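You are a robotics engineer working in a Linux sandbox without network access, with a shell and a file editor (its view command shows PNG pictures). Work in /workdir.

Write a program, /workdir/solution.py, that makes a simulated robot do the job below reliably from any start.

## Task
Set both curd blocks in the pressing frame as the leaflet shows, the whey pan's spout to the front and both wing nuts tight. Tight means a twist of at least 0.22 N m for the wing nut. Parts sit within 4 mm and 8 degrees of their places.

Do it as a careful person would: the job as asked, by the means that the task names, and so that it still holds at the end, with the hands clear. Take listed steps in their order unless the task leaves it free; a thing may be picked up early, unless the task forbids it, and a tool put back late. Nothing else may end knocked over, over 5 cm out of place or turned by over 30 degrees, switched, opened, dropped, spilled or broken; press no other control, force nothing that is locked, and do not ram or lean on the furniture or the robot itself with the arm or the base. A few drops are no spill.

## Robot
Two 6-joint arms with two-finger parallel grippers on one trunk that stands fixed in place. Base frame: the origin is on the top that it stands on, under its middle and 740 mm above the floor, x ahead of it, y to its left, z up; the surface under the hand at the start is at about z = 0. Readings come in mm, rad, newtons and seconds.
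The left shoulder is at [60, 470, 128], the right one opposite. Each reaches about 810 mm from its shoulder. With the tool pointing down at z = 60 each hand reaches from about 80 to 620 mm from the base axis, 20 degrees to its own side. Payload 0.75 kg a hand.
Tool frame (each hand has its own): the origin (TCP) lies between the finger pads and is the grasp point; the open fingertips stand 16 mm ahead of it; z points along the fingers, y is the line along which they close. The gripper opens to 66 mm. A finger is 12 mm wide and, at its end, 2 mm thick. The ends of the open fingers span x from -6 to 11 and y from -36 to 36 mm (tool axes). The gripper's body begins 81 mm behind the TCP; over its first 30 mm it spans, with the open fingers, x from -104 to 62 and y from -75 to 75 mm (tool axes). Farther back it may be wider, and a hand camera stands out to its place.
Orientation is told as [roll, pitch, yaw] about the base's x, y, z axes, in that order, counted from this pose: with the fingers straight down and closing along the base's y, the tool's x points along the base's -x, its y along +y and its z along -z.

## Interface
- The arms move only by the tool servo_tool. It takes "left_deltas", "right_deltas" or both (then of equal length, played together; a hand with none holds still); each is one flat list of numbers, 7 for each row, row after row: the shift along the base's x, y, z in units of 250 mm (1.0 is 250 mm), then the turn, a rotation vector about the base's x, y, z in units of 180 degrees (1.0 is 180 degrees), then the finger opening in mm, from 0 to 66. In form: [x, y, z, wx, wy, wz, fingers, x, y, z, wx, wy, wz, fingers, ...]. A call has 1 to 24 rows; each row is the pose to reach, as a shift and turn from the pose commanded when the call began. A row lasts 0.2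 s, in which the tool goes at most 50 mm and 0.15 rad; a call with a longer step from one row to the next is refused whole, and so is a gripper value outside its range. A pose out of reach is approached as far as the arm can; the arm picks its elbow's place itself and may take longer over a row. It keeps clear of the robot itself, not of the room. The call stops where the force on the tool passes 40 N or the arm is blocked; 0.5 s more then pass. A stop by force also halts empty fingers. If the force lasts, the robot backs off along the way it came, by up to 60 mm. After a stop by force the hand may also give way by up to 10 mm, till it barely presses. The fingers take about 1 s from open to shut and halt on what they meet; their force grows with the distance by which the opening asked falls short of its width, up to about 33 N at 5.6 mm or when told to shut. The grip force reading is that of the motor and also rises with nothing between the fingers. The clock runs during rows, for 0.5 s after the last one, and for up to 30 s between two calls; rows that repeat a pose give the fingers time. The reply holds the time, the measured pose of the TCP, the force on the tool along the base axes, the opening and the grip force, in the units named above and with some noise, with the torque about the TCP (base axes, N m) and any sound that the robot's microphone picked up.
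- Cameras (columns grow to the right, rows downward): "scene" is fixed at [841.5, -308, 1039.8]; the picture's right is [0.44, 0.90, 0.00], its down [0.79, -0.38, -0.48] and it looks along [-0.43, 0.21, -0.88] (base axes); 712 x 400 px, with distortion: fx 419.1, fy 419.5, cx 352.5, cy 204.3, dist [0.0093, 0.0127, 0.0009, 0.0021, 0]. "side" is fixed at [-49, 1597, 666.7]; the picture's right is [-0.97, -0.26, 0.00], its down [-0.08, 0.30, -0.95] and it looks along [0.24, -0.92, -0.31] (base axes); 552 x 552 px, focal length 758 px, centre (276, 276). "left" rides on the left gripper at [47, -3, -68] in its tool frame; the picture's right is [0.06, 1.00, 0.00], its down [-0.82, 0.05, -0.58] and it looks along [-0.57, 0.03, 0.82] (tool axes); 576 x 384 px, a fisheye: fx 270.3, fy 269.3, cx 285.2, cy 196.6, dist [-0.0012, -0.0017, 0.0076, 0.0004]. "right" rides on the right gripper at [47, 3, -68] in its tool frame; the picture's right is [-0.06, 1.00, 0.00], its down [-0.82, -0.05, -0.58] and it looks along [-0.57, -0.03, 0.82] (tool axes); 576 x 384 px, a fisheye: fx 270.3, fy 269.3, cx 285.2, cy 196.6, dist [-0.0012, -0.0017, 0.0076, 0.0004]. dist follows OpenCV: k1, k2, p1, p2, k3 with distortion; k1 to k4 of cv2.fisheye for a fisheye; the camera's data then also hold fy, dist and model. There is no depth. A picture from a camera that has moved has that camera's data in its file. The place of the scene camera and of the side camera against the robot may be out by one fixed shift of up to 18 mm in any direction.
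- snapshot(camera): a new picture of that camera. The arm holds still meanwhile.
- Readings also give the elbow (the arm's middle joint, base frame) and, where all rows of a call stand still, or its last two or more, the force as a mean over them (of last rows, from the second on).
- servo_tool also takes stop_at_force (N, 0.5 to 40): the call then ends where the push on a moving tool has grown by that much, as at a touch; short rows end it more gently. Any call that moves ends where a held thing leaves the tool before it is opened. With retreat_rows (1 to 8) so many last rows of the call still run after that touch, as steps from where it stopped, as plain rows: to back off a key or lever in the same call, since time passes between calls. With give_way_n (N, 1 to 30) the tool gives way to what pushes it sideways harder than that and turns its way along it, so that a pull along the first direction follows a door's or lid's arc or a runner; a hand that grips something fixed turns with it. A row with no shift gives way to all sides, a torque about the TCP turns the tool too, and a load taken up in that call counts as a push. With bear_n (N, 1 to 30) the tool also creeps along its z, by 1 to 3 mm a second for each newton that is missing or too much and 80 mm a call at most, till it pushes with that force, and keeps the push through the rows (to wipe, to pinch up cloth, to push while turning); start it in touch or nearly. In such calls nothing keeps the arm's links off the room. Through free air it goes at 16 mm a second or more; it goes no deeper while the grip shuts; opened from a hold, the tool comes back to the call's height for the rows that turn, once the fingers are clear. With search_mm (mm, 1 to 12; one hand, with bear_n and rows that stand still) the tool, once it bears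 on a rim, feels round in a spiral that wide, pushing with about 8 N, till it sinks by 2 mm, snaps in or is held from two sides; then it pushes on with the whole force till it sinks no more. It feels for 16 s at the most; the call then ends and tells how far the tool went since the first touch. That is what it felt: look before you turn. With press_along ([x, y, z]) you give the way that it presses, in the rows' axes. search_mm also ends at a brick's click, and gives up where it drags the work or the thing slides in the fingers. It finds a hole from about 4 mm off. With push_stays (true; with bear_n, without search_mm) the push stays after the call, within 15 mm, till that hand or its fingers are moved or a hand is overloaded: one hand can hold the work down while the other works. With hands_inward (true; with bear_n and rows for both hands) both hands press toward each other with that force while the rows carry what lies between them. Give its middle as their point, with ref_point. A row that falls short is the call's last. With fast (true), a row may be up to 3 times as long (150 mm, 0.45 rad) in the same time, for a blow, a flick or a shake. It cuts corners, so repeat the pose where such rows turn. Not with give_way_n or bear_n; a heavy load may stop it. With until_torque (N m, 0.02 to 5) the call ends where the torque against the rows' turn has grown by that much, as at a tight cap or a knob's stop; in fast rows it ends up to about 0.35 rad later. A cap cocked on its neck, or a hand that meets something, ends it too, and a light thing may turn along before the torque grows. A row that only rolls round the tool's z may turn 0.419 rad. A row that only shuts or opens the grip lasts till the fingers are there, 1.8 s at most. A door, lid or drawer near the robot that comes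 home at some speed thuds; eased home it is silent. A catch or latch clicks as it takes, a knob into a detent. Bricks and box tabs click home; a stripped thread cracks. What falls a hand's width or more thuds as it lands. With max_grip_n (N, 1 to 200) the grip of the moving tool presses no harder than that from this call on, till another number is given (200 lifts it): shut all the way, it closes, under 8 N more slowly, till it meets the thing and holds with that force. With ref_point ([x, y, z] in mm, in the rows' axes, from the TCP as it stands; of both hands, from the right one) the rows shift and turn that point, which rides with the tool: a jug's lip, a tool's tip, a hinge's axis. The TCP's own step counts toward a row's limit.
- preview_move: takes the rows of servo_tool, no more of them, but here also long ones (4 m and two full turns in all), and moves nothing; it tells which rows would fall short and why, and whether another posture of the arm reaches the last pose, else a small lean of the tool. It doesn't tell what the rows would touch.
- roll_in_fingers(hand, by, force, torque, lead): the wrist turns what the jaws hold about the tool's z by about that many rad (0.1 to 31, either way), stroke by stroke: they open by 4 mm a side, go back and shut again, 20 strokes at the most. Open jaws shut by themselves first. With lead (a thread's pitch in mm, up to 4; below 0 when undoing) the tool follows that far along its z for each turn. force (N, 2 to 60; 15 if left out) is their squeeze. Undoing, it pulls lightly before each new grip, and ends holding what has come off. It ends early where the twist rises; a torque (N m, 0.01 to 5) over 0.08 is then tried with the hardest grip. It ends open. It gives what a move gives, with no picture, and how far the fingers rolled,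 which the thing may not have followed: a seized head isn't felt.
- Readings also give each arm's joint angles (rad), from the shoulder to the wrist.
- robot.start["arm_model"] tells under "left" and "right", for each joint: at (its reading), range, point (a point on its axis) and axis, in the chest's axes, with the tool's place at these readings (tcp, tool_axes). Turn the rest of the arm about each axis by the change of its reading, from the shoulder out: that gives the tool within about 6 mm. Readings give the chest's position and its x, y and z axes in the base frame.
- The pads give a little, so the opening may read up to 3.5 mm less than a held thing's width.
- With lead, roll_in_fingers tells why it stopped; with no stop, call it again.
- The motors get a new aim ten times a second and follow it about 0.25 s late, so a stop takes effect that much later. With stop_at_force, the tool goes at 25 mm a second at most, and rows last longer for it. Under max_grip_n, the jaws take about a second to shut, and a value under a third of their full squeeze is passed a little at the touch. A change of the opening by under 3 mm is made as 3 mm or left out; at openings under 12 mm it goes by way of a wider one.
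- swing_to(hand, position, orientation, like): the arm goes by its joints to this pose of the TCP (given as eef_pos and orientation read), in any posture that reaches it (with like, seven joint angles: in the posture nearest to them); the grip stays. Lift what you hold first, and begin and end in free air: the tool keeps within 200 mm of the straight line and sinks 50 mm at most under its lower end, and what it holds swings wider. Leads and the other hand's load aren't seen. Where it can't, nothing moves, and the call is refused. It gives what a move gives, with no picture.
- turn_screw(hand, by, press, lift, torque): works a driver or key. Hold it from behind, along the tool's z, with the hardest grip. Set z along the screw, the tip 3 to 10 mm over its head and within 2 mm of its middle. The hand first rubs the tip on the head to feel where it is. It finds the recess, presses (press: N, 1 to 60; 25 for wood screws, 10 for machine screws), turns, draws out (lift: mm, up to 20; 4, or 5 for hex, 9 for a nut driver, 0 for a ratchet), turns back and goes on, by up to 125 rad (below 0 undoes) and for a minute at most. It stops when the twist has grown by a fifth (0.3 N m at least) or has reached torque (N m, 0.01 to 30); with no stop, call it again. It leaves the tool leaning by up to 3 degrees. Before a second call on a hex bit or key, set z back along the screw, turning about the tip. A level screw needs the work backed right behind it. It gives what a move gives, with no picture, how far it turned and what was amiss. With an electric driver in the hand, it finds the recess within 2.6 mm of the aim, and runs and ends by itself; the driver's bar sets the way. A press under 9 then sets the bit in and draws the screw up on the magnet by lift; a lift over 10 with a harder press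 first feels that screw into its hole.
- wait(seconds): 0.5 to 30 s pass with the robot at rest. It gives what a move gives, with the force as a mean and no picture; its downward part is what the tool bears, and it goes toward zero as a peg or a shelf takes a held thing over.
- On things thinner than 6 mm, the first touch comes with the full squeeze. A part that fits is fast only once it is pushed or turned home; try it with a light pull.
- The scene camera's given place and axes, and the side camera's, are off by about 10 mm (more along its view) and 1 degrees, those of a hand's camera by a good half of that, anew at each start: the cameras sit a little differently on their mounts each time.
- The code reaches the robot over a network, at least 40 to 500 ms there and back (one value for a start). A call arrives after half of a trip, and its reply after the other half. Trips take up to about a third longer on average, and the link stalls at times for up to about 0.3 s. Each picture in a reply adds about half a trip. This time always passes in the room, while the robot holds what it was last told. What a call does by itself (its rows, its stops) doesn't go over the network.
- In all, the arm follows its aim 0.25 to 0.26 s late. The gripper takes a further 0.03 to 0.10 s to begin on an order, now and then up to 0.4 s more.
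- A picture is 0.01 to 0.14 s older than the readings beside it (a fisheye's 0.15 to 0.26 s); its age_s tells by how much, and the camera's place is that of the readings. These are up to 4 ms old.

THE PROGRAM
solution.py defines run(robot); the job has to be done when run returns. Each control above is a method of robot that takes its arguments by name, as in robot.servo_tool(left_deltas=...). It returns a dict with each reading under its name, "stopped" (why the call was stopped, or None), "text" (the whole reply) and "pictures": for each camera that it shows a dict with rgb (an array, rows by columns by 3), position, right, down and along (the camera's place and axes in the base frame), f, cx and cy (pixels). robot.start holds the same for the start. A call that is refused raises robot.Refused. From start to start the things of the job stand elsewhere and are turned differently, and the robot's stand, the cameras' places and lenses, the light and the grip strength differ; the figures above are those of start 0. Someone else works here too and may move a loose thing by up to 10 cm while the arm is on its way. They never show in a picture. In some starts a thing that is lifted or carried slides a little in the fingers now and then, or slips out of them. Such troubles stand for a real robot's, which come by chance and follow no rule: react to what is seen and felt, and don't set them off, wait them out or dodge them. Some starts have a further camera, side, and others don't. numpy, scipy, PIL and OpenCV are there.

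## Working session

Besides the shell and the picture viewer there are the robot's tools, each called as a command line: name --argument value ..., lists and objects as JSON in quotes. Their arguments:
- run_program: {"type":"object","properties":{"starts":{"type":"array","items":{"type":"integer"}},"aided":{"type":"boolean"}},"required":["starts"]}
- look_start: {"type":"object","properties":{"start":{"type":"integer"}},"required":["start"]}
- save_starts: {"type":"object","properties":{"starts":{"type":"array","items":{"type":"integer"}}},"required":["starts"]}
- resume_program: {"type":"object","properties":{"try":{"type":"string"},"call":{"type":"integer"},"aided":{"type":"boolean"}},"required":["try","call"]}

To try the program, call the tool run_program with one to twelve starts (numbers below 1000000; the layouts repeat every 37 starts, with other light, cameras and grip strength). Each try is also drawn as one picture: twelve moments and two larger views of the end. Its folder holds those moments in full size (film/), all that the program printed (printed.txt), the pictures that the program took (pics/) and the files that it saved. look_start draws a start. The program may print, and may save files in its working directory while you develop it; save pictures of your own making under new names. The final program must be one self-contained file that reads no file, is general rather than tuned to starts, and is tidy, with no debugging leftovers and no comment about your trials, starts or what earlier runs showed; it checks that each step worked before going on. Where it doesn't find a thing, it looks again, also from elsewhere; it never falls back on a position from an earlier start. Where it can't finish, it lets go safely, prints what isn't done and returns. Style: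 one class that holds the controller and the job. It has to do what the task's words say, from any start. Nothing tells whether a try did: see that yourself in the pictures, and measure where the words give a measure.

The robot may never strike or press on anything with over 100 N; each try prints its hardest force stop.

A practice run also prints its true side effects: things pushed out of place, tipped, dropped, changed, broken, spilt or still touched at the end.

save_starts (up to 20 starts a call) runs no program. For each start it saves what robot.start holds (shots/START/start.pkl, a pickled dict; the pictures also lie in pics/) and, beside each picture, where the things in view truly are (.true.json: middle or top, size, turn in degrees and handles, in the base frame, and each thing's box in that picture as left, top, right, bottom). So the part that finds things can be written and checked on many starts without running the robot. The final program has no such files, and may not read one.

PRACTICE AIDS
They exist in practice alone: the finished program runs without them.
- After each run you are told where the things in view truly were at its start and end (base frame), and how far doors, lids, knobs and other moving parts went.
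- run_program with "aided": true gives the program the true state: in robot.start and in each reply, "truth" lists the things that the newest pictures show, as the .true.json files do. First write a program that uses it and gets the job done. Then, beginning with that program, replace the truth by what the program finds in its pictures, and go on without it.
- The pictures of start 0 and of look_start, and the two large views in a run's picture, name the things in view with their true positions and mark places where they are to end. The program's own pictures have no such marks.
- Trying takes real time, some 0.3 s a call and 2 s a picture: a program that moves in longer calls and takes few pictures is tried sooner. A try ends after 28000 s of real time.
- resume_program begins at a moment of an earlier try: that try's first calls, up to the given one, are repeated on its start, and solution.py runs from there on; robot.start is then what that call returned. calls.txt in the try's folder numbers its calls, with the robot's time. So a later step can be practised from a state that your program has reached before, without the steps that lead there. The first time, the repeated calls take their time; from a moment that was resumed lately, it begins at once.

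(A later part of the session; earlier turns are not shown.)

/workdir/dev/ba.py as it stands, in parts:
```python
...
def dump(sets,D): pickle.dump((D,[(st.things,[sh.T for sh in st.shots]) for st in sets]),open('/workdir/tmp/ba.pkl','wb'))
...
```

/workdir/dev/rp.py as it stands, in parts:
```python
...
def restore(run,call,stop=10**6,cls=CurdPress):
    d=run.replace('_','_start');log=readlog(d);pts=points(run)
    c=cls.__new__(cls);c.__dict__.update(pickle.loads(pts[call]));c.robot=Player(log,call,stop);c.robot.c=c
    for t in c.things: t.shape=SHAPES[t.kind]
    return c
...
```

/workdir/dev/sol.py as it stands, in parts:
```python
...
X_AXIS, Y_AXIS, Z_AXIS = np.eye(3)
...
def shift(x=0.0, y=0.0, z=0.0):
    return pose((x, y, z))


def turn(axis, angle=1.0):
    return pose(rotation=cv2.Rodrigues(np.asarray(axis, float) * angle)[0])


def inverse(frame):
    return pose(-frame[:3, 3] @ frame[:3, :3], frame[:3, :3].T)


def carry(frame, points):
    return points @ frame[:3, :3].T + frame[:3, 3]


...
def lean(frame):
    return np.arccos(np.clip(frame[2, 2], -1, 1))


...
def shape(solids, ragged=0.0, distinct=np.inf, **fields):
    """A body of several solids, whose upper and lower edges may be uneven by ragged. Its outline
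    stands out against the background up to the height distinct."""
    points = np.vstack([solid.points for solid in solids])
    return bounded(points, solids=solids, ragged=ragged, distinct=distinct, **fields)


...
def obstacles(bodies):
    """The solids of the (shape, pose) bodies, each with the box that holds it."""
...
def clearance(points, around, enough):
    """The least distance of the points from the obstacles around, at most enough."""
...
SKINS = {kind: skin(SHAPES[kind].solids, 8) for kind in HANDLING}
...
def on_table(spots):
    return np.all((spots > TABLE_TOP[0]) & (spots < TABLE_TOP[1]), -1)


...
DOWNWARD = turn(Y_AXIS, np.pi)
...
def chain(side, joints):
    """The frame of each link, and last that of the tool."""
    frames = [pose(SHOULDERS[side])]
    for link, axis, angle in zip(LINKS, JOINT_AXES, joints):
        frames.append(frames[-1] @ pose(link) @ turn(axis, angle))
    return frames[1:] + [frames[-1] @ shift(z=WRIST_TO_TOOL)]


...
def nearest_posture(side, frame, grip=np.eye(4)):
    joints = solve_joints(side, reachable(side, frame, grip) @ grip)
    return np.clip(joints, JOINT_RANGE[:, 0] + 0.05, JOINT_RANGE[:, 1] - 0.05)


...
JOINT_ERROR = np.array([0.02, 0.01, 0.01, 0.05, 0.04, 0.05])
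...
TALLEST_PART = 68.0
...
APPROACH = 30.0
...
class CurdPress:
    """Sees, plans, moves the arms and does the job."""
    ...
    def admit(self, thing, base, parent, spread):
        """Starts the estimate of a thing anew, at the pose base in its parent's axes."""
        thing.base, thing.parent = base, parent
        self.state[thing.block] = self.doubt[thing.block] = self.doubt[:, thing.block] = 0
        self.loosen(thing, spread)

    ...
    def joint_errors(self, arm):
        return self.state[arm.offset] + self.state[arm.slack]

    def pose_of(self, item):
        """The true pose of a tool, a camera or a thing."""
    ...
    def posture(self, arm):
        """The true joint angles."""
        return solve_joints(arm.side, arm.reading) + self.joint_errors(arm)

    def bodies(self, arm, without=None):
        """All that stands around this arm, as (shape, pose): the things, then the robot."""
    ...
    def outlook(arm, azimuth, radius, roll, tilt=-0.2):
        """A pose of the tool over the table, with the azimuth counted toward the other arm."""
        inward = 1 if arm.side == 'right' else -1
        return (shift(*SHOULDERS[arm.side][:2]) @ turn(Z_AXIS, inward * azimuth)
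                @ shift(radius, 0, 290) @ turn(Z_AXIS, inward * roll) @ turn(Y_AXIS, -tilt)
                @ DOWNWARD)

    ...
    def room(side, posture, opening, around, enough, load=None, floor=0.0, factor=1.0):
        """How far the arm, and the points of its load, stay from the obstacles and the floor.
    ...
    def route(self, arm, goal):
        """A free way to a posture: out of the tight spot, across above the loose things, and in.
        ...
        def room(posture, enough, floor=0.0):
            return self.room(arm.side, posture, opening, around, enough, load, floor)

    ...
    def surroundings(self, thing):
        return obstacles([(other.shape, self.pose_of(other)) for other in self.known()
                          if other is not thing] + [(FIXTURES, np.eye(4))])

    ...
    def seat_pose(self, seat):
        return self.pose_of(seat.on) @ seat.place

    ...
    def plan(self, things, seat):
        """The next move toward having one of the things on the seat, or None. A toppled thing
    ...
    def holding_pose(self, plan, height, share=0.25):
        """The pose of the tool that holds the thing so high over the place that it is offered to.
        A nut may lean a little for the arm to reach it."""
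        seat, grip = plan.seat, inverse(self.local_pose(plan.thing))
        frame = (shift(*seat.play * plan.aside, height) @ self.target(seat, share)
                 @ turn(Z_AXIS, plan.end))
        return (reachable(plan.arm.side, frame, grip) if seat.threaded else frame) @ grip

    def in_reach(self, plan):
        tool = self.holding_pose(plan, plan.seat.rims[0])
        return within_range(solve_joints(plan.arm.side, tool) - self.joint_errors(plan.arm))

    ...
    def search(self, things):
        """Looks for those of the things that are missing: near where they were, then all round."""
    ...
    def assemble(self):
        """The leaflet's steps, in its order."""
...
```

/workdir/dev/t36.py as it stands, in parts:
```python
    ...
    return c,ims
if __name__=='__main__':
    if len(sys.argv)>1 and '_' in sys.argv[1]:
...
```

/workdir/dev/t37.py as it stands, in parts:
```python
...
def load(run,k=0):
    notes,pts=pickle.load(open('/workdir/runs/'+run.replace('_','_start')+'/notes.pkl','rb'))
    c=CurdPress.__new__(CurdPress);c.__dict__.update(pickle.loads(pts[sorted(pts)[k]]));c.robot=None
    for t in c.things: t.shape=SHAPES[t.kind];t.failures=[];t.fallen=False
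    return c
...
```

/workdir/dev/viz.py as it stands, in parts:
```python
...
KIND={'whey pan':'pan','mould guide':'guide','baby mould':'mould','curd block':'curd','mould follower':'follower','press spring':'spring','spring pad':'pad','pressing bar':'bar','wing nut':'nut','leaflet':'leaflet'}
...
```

```bash
cd /workdir/dev; export OPENBLAS_NUM_THREADS=1; cat > t53.py <<'E'
import glob,re,json,pickle,numpy as np,cv2
F={}
for d in sorted(glob.glob('/workdir/runs/*')):
    k=int(d.split('start')[1])%37
    for f in ('trace.txt','printed.txt'):
        try: m=re.search(r'\d+ frame \[ *([-\d.]+) +([-\d.]+) *\]',open(d+'/'+f).read())
        except OSError: m=None
        if m: F[k]=(np.array([220,-90])+50*np.round((np.array([float(m[1]),float(m[2])])-(220,-90))/50)).astype(int).tolist()
# the rest from the scene picture: most wood under the frame's top
for k in range(37):
    st=pickle.load(open(f'/workdir/shots/{k}/start.pkl','rb'));p=st['pictures']['scene'];im=p['rgb'].astype(float)+4
    wood=(np.log(im[...,0]/im[...,2])>.3).astype(float);R=np.array([p['right'],p['down'],p['along']]);sc={}
    for x in (170,220,270,320,370,420):
        for y in (-140,-90,-40,10,60,110):
            P=np.array([(x+a,y+b,20) for a in range(-55,56,10) for b in range(-130,131,10)])-p['position'];c=P@R.T;u=(c[:,:2]/c[:,2:]*p['f']+(p['cx'],p['cy'])).round().astype(int)
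            sc[x,y]=wood[u[:,1],u[:,0]].mean()
    b=max(sc,key=sc.get)
    if k not in F: F[k]=list(b);print(k,'from scene',b,round(sc[b],2))
    elif list(b)!=F[k]: print(k,'differs',F[k],b)
json.dump(F,open('frames.json','w'));print(sorted(F.items()))
E
python t53.py
```

```text
0 from scene (370, -40) 0.9
1 differs [370, -40] (320, 10)
3 differs [370, 60] (320, 60)
6 differs [370, -40] (420, 10)
10 from scene (370, -40) 0.94
13 differs [370, -40] (370, -90)
15 differs [370, 60] (370, 110)
17 differs [370, 60] (370, 110)
22 differs [320, -40] (370, -40)
23 differs [370, -40] (370, -90)
26 differs [320, -90] (320, -40)
27 differs [370, -40] (370, 10)
29 differs [320, 10] (320, -40)
31 from scene (370, -90) 0.89
33 differs [370, 60] (370, 10)
34 differs [370, -90] (370, -140)
36 differs [370, -90] (420, -90)
[(0, [370, -40]), (1, [370, -40]), (2, [370, -40]), (3, [370, 60]), (4, [370, 60]), (5, [370, 60]), (6, [370, -40]), (7, [370, -40]), (8, [370, 60]), (9, [270, -90]), (10, [370, -40]), (11, [320, 10]), (12, [370, -40]), (13, [370, -40]), (14, [370, -40]), (15, [370, 60]), (16, [370, -40]), (17, [370, 60]), (18, [320, 10]), (19, [370, 10]), (20, [370, 60]), (21, [320, -90]), (22, [320, -40]), (23, [370, -40]), (24, [370, -40]), (25, [220, 10]), (26, [320, -90]), (27, [370, -40]), (28, [320, 10]), (29, [320, 10]), (30, [370, 60]), (31, [370, -90]), (32, [370, -40]), (33, [370, 60]), (34, [370, -90]), (35, [370, -40]), (36, [370, -90])]
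```

```bash
cd /workdir/dev; export OPENBLAS_NUM_THREADS=1; cat > t54.py <<'E'
# offline planning of whole jobs: python t54.py seed movers [layouts]
from rp import *
import json,multiprocessing as mp
F=json.load(open('frames.json'));seed,movers=int(sys.argv[1]),int(sys.argv[2])
class C(CurdPress):
    def search(s,things): pass
    def tighten(s,arm,nut):
        nut.base=shift(z=-9.5)@nut.base
    def setarm(s,a,tool): q=nearest_posture(a.side,tool)-s.joint_errors(a);a.reading=chain(a.side,q)[6];a.joints=q
    def move(s,plan):
        a,t,seat=plan.arm,plan.thing,plan.seat;tag=''
        for b in s.arms: s.setarm(b,s.outlook(b,0,200,0,tilt=0));b.opening=b.fingers=66
        t.base=t.base@turn(Z_AXIS,plan.start);src=shift(z=APPROACH)@s.pose_of(t)@plan.grip.tool
        if not s.route(a,nearest_posture(a.side,src)): tag+='!in'
        s.setarm(a,src);old=t.base;s.admit(t,inverse(plan.grip.tool),a,np.zeros(6));a.load=t;a.opening=plan.grip.width;a.fingers=0;plan.aside=np.zeros(2)
        goal=s.holding_pose(plan,seat.rims[0]+15)
        if not s.route(a,nearest_posture(a.side,goal)): tag+='!on'
        if not s.in_reach(plan): tag+='!reach'
        if seat.threaded:
            l=np.degrees(lean(s.holding_pose(plan,0)@DOWNWARD))
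            if l>.3: tag+='lean%.1f'%l
        a.load=None;par=seat.on and s.frame;s.admit(t,inverse(s.pose_of(par))@s.seat_pose(seat)@turn(Z_AXIS,plan.end),par,np.zeros(6))
        if tag or seat.on is None or plan.cost>2.2: s.out.append('%s%s%s%.0f(%.1f)%s'%('~'*(seat.on is None)+'c'*s.cleared,t.kind[:2].replace('pa',t.kind[:3]),a.side[0].upper(),np.degrees(lean(plan.grip.tool@DOWNWARD)),plan.cost,tag+'w'*(t.kind=='nut' and plan.grip.width<9)))
        s.cleared=False
        return True
    def plan_clearing(s,*a): s.cleared=True;return super().plan_clearing(*a)
def one(k):
    rng=np.random.default_rng(seed*100+k);c=restore('030_36',28,cls=C);c.out=[];c.cleared=False;c.state[:]=0
    for a in c.arms: c.state[a.offset]=rng.normal(size=6)*JOINT_ERROR*.8
    truth={}
    for f in sorted(glob.glob(f'/workdir/shots/{k}/pics/*.true.json')):
        for x in json.load(open(f))['things']: truth[tuple(x['centre'])]=x
    G=shift(*rng.normal(size=2)*4);c.frame.base=G@shift(*F[str(k)]);c.leaflet.base=G@shift(F[str(k)][0]+305,F[str(k)][1]);todo=c.things[1:]
    for x in truth.values():
        t=next(t for t in todo if t.kind==KIND[x['name']]);todo=[o for o in todo if o is not t]
        t.base=G@shift(*x['centre'][:2])@turn(Z_AXIS,np.radians(x['yaw']+90))@shift(*-t.shape.middle[:2])
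    if [t for t in todo if t.kind!='leaflet']: return '%d: truth lacks %s'%(k,[t.kind for t in todo])
    for i in rng.choice(np.arange(2,len(c.things)),movers,replace=False):
        t=c.things[i]
        for _ in range(50):
            a=rng.uniform(0,6.3);P=shift(*rng.uniform(30,100)*np.array([np.cos(a),np.sin(a)]))@t.base@turn(Z_AXIS,rng.normal()*.2)
            if clearance(carry(P,SKINS[t.kind]),c.surroundings(t),20)>8 and on_table(P[:2,3]): t.base=P;break
    t0=time.time()
    try: c.assemble()
    except Stuck as e:
        c.out.append('STUCK %s %s'%(e,[c.pose_of(t)[:2,3].round() for t in c.things if t.parent is None and t.kind in str(e)]))
    return '%d %s %.0fs: %s'%(k,F[str(k)],time.time()-t0,' '.join(c.out))
if __name__=='__main__':
    with mp.Pool(2) as P:
        for l in P.imap(one,[int(a) for a in sys.argv[3:]] or range(37)): print(l,flush=True)
E
time python t54.py 0 0
```

```text
0 [370, -40] 5s: ~nuR0(0.0)
1 [370, -40] 5s: ~nuR0(0.0)
2 [370, -40] 5s: ~nuR0(0.1)
3 [370, 60] 14s: ~cuR0(0.1) cuR32(2.7) ~nuR8(0.2)
4 [370, 60] 7s: ~cuR0(0.0) ~nuR0(0.0)
5 [370, 60] 10s: ~cuR0(0.0) spR48(3.0)!in
6 [370, -40] 5s: ~nuR0(0.0)
7 [370, -40] 7s: panL16(2.2) baL32(2.9) ~nuR0(0.1)
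8 [370, 60] 7s: ~cuR0(0.0) ~nuR0(0.1)
9 [270, -90] 5s: ~nuR0(0.2)
10 [370, -40] 5s: ~nuR0(0.6)w
11 [320, 10] 4s: 
12 [370, -40] 5s: padR8(0.6)!in!on ~nuR0(0.1)
13 [370, -40] 5s: ~nuR0(0.1)
14 [370, -40] 5s: ~panL24(2.3) ~nuR0(0.1)
15 [370, 60] 6s: ~cuR0(0.1) ~nuR0(0.2)
16 [370, -40] 6s: panL16(2.4) ~nuR0(0.1)
17 [370, 60] 7s: ~guL24(1.3) ~cuR0(0.0)
18 [320, 10] 4s: ~nuR0(0.1)
19 [370, 10] 5s: ~nuR0(0.1)
20 [370, 60] 10s: ~cuR0(0.0) ~nuR0(0.1)
21 [320, -90] 5s: ~guL0(0.1) ~nuR0(0.0)
22 [320, -40] 5s: ~nuR24(1.7)
23 [370, -40] 5s: ~nuR0(0.1)
24 [370, -40] 6s: panL16(2.2) ~nuR0(0.0)
25 [220, 10] 5s: ~nuR8(0.2)
26 [320, -90] 5s: ~panL0(0.1) ~nuR8(0.2)
27 [370, -40] 5s: ~nuR0(0.1)
28 [320, 10] 5s: ~nuR8(0.1)
29 [320, 10] 4s: ~nuR8(0.2)
30 [370, 60] 6s: ~cuR0(0.1) ~nuR0(0.0)
31 [370, -90] 10s: ~cfoR0(0.0) ~cmoR8(0.1) ~panL0(0.1) ~guL0(0.1) ~nuR32(1.2)w nuL0(3.1)lean1.1
32 [370, -40] 6s: ~nuL32(2.2)w
33 [370, 60] 6s: ~cuR0(0.0) ~nuR0(0.0)
34 [370, -90] 7s: ~panL0(0.1) ~guL0(0.0) ~baL8(0.6) ~nuR0(0.2) nuL0(3.8)lean2.6
35 [370, -40] 6s: panL16(2.4) ~nuR0(0.1)
36 [370, -90] 9s: ~cfoR0(0.0) ~cmoR8(0.1) ~guL0(0.1) ~nuR0(0.0) nuL0(3.7)lean2.8
real	1m56.373s
user	3m43.377s
sys	0m0.236s
```

```bash
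cd /workdir/dev; export OPENBLAS_NUM_THREADS=1; sed -i "s/        if not s.route(a,nearest_posture(a.side,src)): tag+='!in'/        if not s.route(a,nearest_posture(a.side,src)): tag+='!in%s'%s.pose_of(t)[:2,3].round();pickle.dump((s.__dict__|{'robot':None},s.arms.index(a) if 0 else a.side,src),open('..\/tmp\/noroute_%d_%d_%s.pkl'%(seed,s.k,t.kind),'wb'))/; s/c.out=\[\];/c.out=[];c.k=k;/" t54.py; python t54.py 0 0 5 12; (python t54.py 1 3; python t54.py 2 5; python t54.py 3 0) | grep '!\|STUCK\|~c[a-z][a-z][a-z]\?[LR]'
```

```text
5 [370, 60] 8s: ~cuR0(0.0) spR48(3.0)!in[ 666. -161.]
12 [370, -40] 5s: padR8(0.6)!in[109.   7.]!on ~nuR0(0.1)
28 [320, 10] 5s: padR0(0.4)!in[109.  75.]!on ~nuR8(0.2)
31 [370, -90] 10s: ~cfoR0(0.0) ~cmoR8(0.1) ~panL0(0.0) ~guL0(0.1) ~nuR32(1.2)w nuL0(3.1)lean1.3
36 [370, -90] 8s: ~cfoR0(0.0) ~cmoR8(0.1) ~guL0(0.1) ~nuR0(0.0) nuL0(3.0)lean0.9
25 [220, 10] 5s: padR8(1.4)!in[129. -20.]!on ~nuR0(0.2)
36 [370, -90] 9s: ~cpadL16(0.5) ~cmoR8(0.2) ~guL0(0.1) ~nuR0(0.0) nuL0(3.1)lean1.3
5 [370, 60] 9s: ~cuR0(0.0) spR48(3.0)!in[ 671. -166.] ~nuR0(0.2)
31 [370, -90] 10s: ~cfoR0(0.0) ~cmoR8(0.1) ~panL0(0.1) ~guL0(0.1) ~nuR8(0.5) nuL0(3.5)lean1.8
36 [370, -90] 9s: ~cfoR0(0.0) ~cmoR8(0.1) ~guL0(0.1) ~nuR0(0.0) nuL0(3.3)lean1.8
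```

```bash
cd /workdir/dev; export OPENBLAS_NUM_THREADS=1; cat > t55.py <<'E'
from rp import *
for f in sorted(glob.glob('../tmp/noroute_*.pkl')):
    d,side,src=pickle.load(open(f,'rb'));c=CurdPress.__new__(CurdPress);c.__dict__.update(d);a=c.arms[side=='right']
    around=obstacles(c.bodies(a));q=nearest_posture(a.side,src)
    print(f,side,src[:3,3],q,'route',bool(c.route(a,q)))
    print('  room',[round(c.room(a.side,nearest_posture(a.side,shift(z=u)@src),66,around,40),1) for u in range(0,200,15)])
    print('  high',[round(c.room(a.side,nearest_posture(a.side,shift(z=u)@src),66,around,40,None,TALLEST_PART),1) for u in range(0,200,15)])
    p=nearest_posture(a.side,shift(z=90)@src);q0=c.posture(a)
    print('  line',[round(c.room(a.side,q0+(p-q0)*u,66,around,40,None,TALLEST_PART),1) for u in np.linspace(0,1,14)],q0)
E
python t55.py
```

```text
../tmp/noroute_0_12_pad.pkl right [113.69   4.38  52.42] [1.4  0.48 1.49 0.15 1.14 1.81] route False
  room [np.float64(11.1), np.float64(11.1), np.float64(11.1), np.float64(11.1), np.float64(11.1), np.float64(11.1), np.float64(11.1), np.float64(11.1), np.float64(11.1), np.float64(11.1), np.float64(11.1), np.float64(11.1), np.float64(11.1), np.float64(11.1)]
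  high [np.float64(-31.6), np.float64(-16.6), np.float64(-1.6), np.float64(11.1), np.float64(11.1), np.float64(11.1), np.float64(11.1), np.float64(11.1), np.float64(11.1), np.float64(11.1), np.float64(11.1), np.float64(11.1), np.float64(11.1), np.float64(11.1)]
  line [40, 40, 40, 40, 40, 40, 40, 40, 40, 40, 40, 40, 40, np.float64(11.1)] [ 0.   -0.5   1.84  0.    1.81  0.  ]
../tmp/noroute_0_5_spring.pkl right [ 661.58 -169.23   62.09] [0.31 0.88 0.96 0.8  0.81 1.95] route False
  room [np.float64(-1.0), np.float64(0.4), np.float64(-1.6), np.float64(3.9), np.float64(12.6), np.float64(21.4), np.float64(25.2), np.float64(25.2), np.float64(25.2), np.float64(25.2), np.float64(25.5), np.float64(28.0), np.float64(35.0), 40]
  high [np.float64(-29.6), np.float64(-14.6), np.float64(-1.6), np.float64(3.9), np.float64(12.6), np.float64(21.4), np.float64(25.2), np.float64(25.2), np.float64(25.2), np.float64(25.2), np.float64(25.5), np.float64(28.0), np.float64(35.0), 40]
  line [40, 40, 40, 40, 40, 40, 40, 40, 40, 40, 40, 40, 40, np.float64(25.2)] [-0.   -0.5   1.84  0.    1.81 -0.  ]
../tmp/noroute_1_28_pad.pkl right [112.41  75.39  53.  ] [ 1.47  0.77  0.96 -0.    1.41  1.44] route False
  room [np.float64(10.8), np.float64(10.8), np.float64(10.8), np.float64(10.8), np.float64(10.8), np.float64(10.8), np.float64(10.8), np.float64(10.8), np.float64(10.8), np.float64(10.8), np.float64(11.0), np.float64(10.8), np.float64(10.8), np.float64(10.8)]
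  high [np.float64(-31.0), np.float64(-16.0), np.float64(-1.0), np.float64(10.8), np.float64(10.8), np.float64(10.8), np.float64(10.8), np.float64(10.8), np.float64(10.8), np.float64(10.8), np.float64(11.0), np.float64(10.8), np.float64(10.8), np.float64(10.8)]
  line [40, 40, 40, 40, 40, 40, 40, 40, 40, 40, 40, 40, 40, np.float64(10.8)] [ 0.   -0.5   1.84 -0.    1.81  0.  ]
../tmp/noroute_2_25_pad.pkl right [125.   -23.09  52.42] [ 1.47  0.37  1.67 -0.12  1.01 -2.24] route False
  room [np.float64(5.5), np.float64(5.5), np.float64(5.5), np.float64(5.5), np.float64(5.5), np.float64(5.5), np.float64(5.5), np.float64(5.5), np.float64(5.5), np.float64(5.5), np.float64(5.5), np.float64(5.5), np.float64(5.5), np.float64(5.5)]
  high [np.float64(-31.6), np.float64(-16.6), np.float64(-1.6), np.float64(5.5), np.float64(5.5), np.float64(5.5), np.float64(5.5), np.float64(5.5), np.float64(5.5), np.float64(5.5), np.float64(5.5), np.float64(5.5), np.float64(5.5), np.float64(5.5)]
  line [40, 40, 40, 40, 40, 40, 40, 40, 40, 40, np.float64(31.1), np.float64(1.3), np.float64(18.9), np.float64(5.5)] [-0.   -0.5   1.84  0.    1.81 -0.  ]
../tmp/noroute_3_5_spring.pkl right [ 666.25 -175.05   62.09] [0.3  0.89 0.93 0.79 0.83 1.95] route False
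  room [np.float64(-1.0), np.float64(0.4), np.float64(-1.6), np.float64(3.9), np.float64(12.6), np.float64(21.4), np.float64(25.2), np.float64(25.2), np.float64(25.2), np.float64(25.2), np.float64(25.7), np.float64(28.2), np.float64(35.2), 40]
  high [np.float64(-29.6), np.float64(-14.6), np.float64(-1.6), np.float64(3.9), np.float64(12.6), np.float64(21.4), np.float64(25.2), np.float64(25.2), np.float64(25.2), np.float64(25.2), np.float64(25.7), np.float64(28.2), np.float64(35.2), 40]
  line [40, 40, 40, 40, 40, 40, 40, 40, 40, 40, 40, 40, 40, np.float64(25.2)] [-0.   -0.5   1.84 -0.    1.81 -0.  ]
```

```bash
cd /workdir; ls; ls src dev; wc -l src/*; cat src/1_helpers.py
```

```text
dev
pics
runs
shots
solution.py
src
start0
tmp
dev:
armerr.py
ba.py
base.py
build.py
common.py
edit.py
ex1.py
ex10.py
ex11.py
ex12.py
ex2.py
ex3.py
ex4.py
ex5.py
ex6.py
ex7.py
ex8.py
ex9.py
fing.py
fit0.py
fr.py
frames.json
fric.py
geo.py
gmm.py
kin0.py
lab.py
lay.py
look.py
rec.py
rp.py
sheet.py
sol.py
t1.py
t10.py
t11.py
t12.py
t13.py
t14.py
t15.py
t16.py
t17.py
t18.py
t19.py
t2.py
t20.py
t21.py
t22.py
t23.py
t24.py
t25.py
t26.py
t27.py
t28.py
t29.py
t3.py
t30.py
t31.py
t32.py
t33.py
t34.py
t35.py
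t36.py
t37.py
t38.py
t39.py
t4.py
t40.py
t41.py
t42.py
t43.py
t44.py
t45.py
t46.py
t47.py
t48.py
t49.py
t5.py
t50.py
t51.py
t52.py
t53.py
t54.py
t55.py
t6.py
t7.py
t8.py
t9.py
tile.py
tr.sh
up1.py
up2.py
viz.py

src:
1_helpers.py
2_models.py
3_sight.py
4_motion.py
5_plan.py
6_skills.py
7_nuts.py
8_job.py
9_run.py
   257 src/1_helpers.py
   358 src/2_models.py
   558 src/3_sight.py
   126 src/4_motion.py
   192 src/5_plan.py
   266 src/6_skills.py
    76 src/7_nuts.py
   132 src/8_job.py
     4 src/9_run.py
  1969 total
"""Sets two curd blocks in the cheese pressing frame, as its leaflet shows.

The hand cameras match the outlines of the parts against solid models. One Kalman filter
holds the poses of all parts together with the errors of the arms and of the camera mounts.
Each part is taken with a grip planned against those models, lined up over its seat by sight,
lowered, let go and checked. Lengths are in mm, angles in rad.
"""
import contextlib
import itertools
from types import SimpleNamespace as Record

import cv2
import numpy as np
from scipy.spatial import ConvexHull
from scipy.spatial.transform import Rotation

# ---------------------------------------------------------------- rigid motions

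X_AXIS, Y_AXIS, Z_AXIS = np.eye(3)


def pose(position=(0, 0, 0), rotation=np.eye(3)):
    result = np.eye(4)
    result[:3, :3], result[:3, 3] = rotation, position
    return result


def shift(x=0.0, y=0.0, z=0.0):
    return pose((x, y, z))


def turn(axis, angle=1.0):
    return pose(rotation=cv2.Rodrigues(np.asarray(axis, float) * angle)[0])


def inverse(frame):
    return pose(-frame[:3, 3] @ frame[:3, :3], frame[:3, :3].T)


def carry(frame, points):
    return points @ frame[:3, :3].T + frame[:3, 3]


def nudged(frame, change):
    """The frame shifted by change[:3] and turned about its own origin by change[3:]."""
    return pose(frame[:3, 3] + change[:3], turn(change[3:])[:3, :3] @ frame[:3, :3])


def difference(goal, frame):
    """The change that nudges frame onto goal."""
    spin = Rotation.from_matrix(goal[:3, :3] @ frame[:3, :3].T).as_rotvec()
    return np.r_[goal[:3, 3] - frame[:3, 3], spin]


def steps_between(start, goal, distance, angle):
    """Poses along the straight way from start to goal, at most so far apart."""
    change = difference(goal, start)
    count = int(max(np.linalg.norm(change[:3]) / distance, np.linalg.norm(change[3:]) / angle)) + 1
    return [nudged(start, change * (k + 1) / count) for k in range(count)]


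def cross_matrix(v):
    return np.array([[0, -v[2], v[1]], [v[2], 0, -v[0]], [-v[1], v[0], 0]])


def unit(v):
    return v / (np.linalg.norm(v, axis=-1, keepdims=True) + 1e-12)


def heading(frame):
    return np.arctan2(frame[1, 0] - frame[0, 1], frame[0, 0] + frame[1, 1])


def lean(frame):
    return np.arccos(np.clip(frame[2, 2], -1, 1))


def wrapped(angle, period=2 * np.pi):
    return (angle + period / 2) % period - period / 2


# ---------------------------------------------------------------- solids

TABLE, WOOD, STEEL, BLUE, WHITE, CREAM, RED, BLACK, BRASS, SHINY, OTHER = range(11)


def bounded(points, **fields):
    middle = (points.min(0) + points.max(0)) / 2
    size = np.linalg.norm(points - middle, axis=1).max()
    return Record(points=points, middle=middle, size=size, **fields)


def hull(points, material):
    """A convex solid, with its faces as planes and its edges with the two faces at each."""
    points = np.array(points, float)
    shell = ConvexHull(points)
    ends, faces = [], []
    for i, neighbours in enumerate(shell.neighbors):
        for corner, j in enumerate(neighbours):
            if j > i and shell.equations[i, :3] @ shell.equations[j, :3] < 0.9999:
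                ends.append(points[np.delete(shell.simplices[i], corner)])
                faces.append(shell.equations[[i, j]])
    return bounded(points, material=material, radius=None, ends=np.array(ends),
                   faces=np.array(faces), planes=np.unique(shell.equations.round(6), axis=0))


def box(xs, ys, zs, material, bevel=0.0):
    corners = np.array(list(itertools.product(xs, ys, zs)), float)
    inward = np.sign(corners.mean(0) - corners) * bevel
    return hull(np.vstack([corners + inward * keep for keep in 1 - np.eye(3)]), material)


def tube(radius, zs, material, bore=0.0, at=(0, 0)):
    """An upright cylinder, hollow if it has a bore."""
    angles = np.arange(12) * np.pi / 6
    rim = at + radius * np.c_[np.cos(angles), np.sin(angles)]
    points = np.vstack([np.c_[rim, np.full(12, z)] for z in zs])
    return bounded(points, material=material, radius=radius, bore=bore, zs=zs,
                   at=np.array(at, float))


def chamfered(radius, zs, material, bevel, at=(0, 0)):
    return [tube(radius, (zs[0] + bevel, zs[1] - bevel), material, at=at),
            tube(radius - bevel, zs, material, at=at)]


def shape(solids, ragged=0.0, distinct=np.inf, **fields):
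    """A body of several solids, whose upper and lower edges may be uneven by ragged. Its outline
    stands out against the background up to the height distinct."""
    points = np.vstack([solid.points for solid in solids])
    return bounded(points, solids=solids, ragged=ragged, distinct=distinct, **fields)


def circle_span(radius, start, rays):
    a, b = (rays[:, :2] ** 2).sum(1) + 1e-12, rays[:, :2] @ start
    square = b * b - a * (start @ start - radius ** 2)
    root = np.sqrt(np.maximum(square, 0))
    return np.where(square > 0, (-b - root) / a, 1e9), np.where(square > 0, (root - b) / a, -1e9)


def ray_span(solid, eye, rays):
    """Where each ray enters and leaves the solid; it misses if it leaves first."""
    if solid.radius is None:
        slope = rays @ solid.planes[:, :3].T + 1e-12
        reach = -(solid.planes[:, :3] @ eye + solid.planes[:, 3]) / slope
        return np.where(slope < 0, reach, -1e9).max(1), np.where(slope > 0, reach, 1e9).min(1)
    caps = (np.array(solid.zs)[:, None] - eye[2]) / (rays[:, 2] + 1e-12)
    enter, leave = circle_span(solid.radius, eye[:2] - solid.at, rays)
    enter, leave = np.maximum(enter, caps.min(0)), np.minimum(leave, caps.max(0))
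    if solid.bore:
        near, far = circle_span(solid.bore, eye[:2] - solid.at, rays)
        enter = np.where((near <= enter) & (enter <= far), far, enter)
    return enter, leave


def aimed_at(ball, eye, rays):
    way = ball.middle - eye
    square = way @ way - ball.size ** 2
    return np.nonzero(rays @ way > (np.sqrt(square) if square > 0 else -1e9))[0]


def cast(eye, rays, bodies):
    """For each ray the material that it meets first, and which of the (shape, pose) bodies."""
    depth = eye[2] / np.maximum(-rays[:, 2], 1e-6)
    material, owner = np.full(len(rays), TABLE), np.full(len(rays), -1)
    for number, (form, frame) in enumerate(bodies):
        start, ways = carry(inverse(frame), eye), rays @ frame[:3, :3]
        near = aimed_at(form, start, ways)
        ways = ways[near]
        for solid in form.solids if len(near) else ():
            some = aimed_at(solid, start, ways)
            if len(some):
                enter, leave = ray_span(solid, start, ways[some])
                hit = (0 < enter) & (enter < leave) & (enter < depth[near[some]])
                which = near[some[hit]]
                depth[which], material[which], owner[which] = enter[hit], solid.material, number
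    return material, owner


def silhouette(solid, eye, spacing):
    """Points on the solid's outline as seen from eye, with tangents and outward directions."""
    pieces, lines = [], []
    if solid.radius is None:
        front = solid.faces[..., :3] @ eye + solid.faces[..., 3] > 0
        edge = front[:, 0] != front[:, 1]
        lines = list(zip(solid.ends[edge], solid.faces[edge, :, :3].sum(1)))
    else:
        for radius, sign in ((solid.radius, 1), (solid.bore, -1))[:2 if solid.bore else 1]:
            angles = np.linspace(0, 2 * np.pi, max(8, int(6.3 * radius / spacing)), False)
            out = np.c_[np.cos(angles), np.sin(angles), 0 * angles]
            for z, cap in zip(solid.zs, (-Z_AXIS, Z_AXIS)):
                points = np.r_[solid.at, z] + radius * out
                edge = (sign * ((eye - points) * out).sum(1) > 0) != ((eye - points) @ cap > 0)
                along = out[edge][:, [1, 0, 2]] * (-1, 1, 0)
                pieces.append(np.c_[points[edge], along, sign * out[edge] + cap])
        way = eye[:2] - solid.at
        for side in (-1, 1) if np.hypot(*way) > solid.radius else ():
            angle = np.arctan2(way[1], way[0]) + side * np.arccos(solid.radius / np.hypot(*way))
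            out = np.array([np.cos(angle), np.sin(angle), 0])
            lines.append((np.array([(*solid.at, z) for z in solid.zs]) + solid.radius * out, out))
    for (first, last), out in lines:
        length = np.linalg.norm(last - first)
        count = int(length / spacing + 0.6)
        piece = np.empty((count, 9))
        piece[:, :3] = first + (last - first) * (np.arange(count)[:, None] + 0.5) / max(count, 1)
        piece[:, 3:6], piece[:, 6:] = (last - first) / length, out
        pieces.append(piece)
    return np.vstack(pieces + [np.empty((0, 9))])


def solid_distance(solid, points):
    """How far the points are outside the solid; a little too small beside its corners."""
    if solid.radius is None:
        return (points @ solid.planes[:, :3].T + solid.planes[:, 3]).max(1)
    radial = np.hypot(points[:, 0] - solid.at[0], points[:, 1] - solid.at[1])
    side = np.maximum(radial - solid.radius, solid.bore - radial if solid.bore else -1e9)
    return np.maximum(side, np.maximum(solid.zs[0] - points[:, 2], points[:, 2] - solid.zs[1]))


def obstacles(bodies):
    """The solids of the (shape, pose) bodies, each with the box that holds it."""
    parts = [(solid, frame) for form, frame in bodies for solid in form.solids]
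    corners = [carry(frame, solid.points) for solid, frame in parts]
    return Record(parts=[(solid, inverse(frame)) for solid, frame in parts],
                  low=np.array([points.min(0) for points in corners]) - 2,
                  high=np.array([points.max(0) for points in corners]) + 2)


def clearance(points, around, enough):
    """The least distance of the points from the obstacles around, at most enough."""
    planes = np.ascontiguousarray(points.T)
    gaps = np.maximum(around.low - planes.max(1), planes.min(1) - around.high).max(1)
    for index in np.argsort(gaps):
        if gaps[index] >= enough:
            break
        low, high = around.low[index, :, None], around.high[index, :, None]
        near = np.maximum(low - planes, planes - high).max(0) < enough
        if near.any():
            solid, view = around.parts[index]
            enough = min(enough, solid_distance(solid, carry(view, points[near])).min())
    return enough


def skin(solids, spacing):
    """Points spread over the surfaces of the solids."""
    points = []
    for solid in solids:
        low, high = solid.points.min(0), solid.points.max(0)
        axes = [np.linspace(a, b, int((b - a) / spacing) + 2) for a, b in zip(low, high)]
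        grid = np.stack(np.meshgrid(*axes), -1).reshape(-1, 3)
        depth = solid_distance(solid, grid)
        points += [grid[(depth < 0.01) & (depth > -spacing * 0.7)], solid.points]
        for first, last in solid.ends if solid.radius is None else ():
            points.append(np.linspace(first, last, int(np.linalg.norm(last - first) / spacing) + 2))
    return np.unique(np.vstack(points).round(1), axis=0)
```

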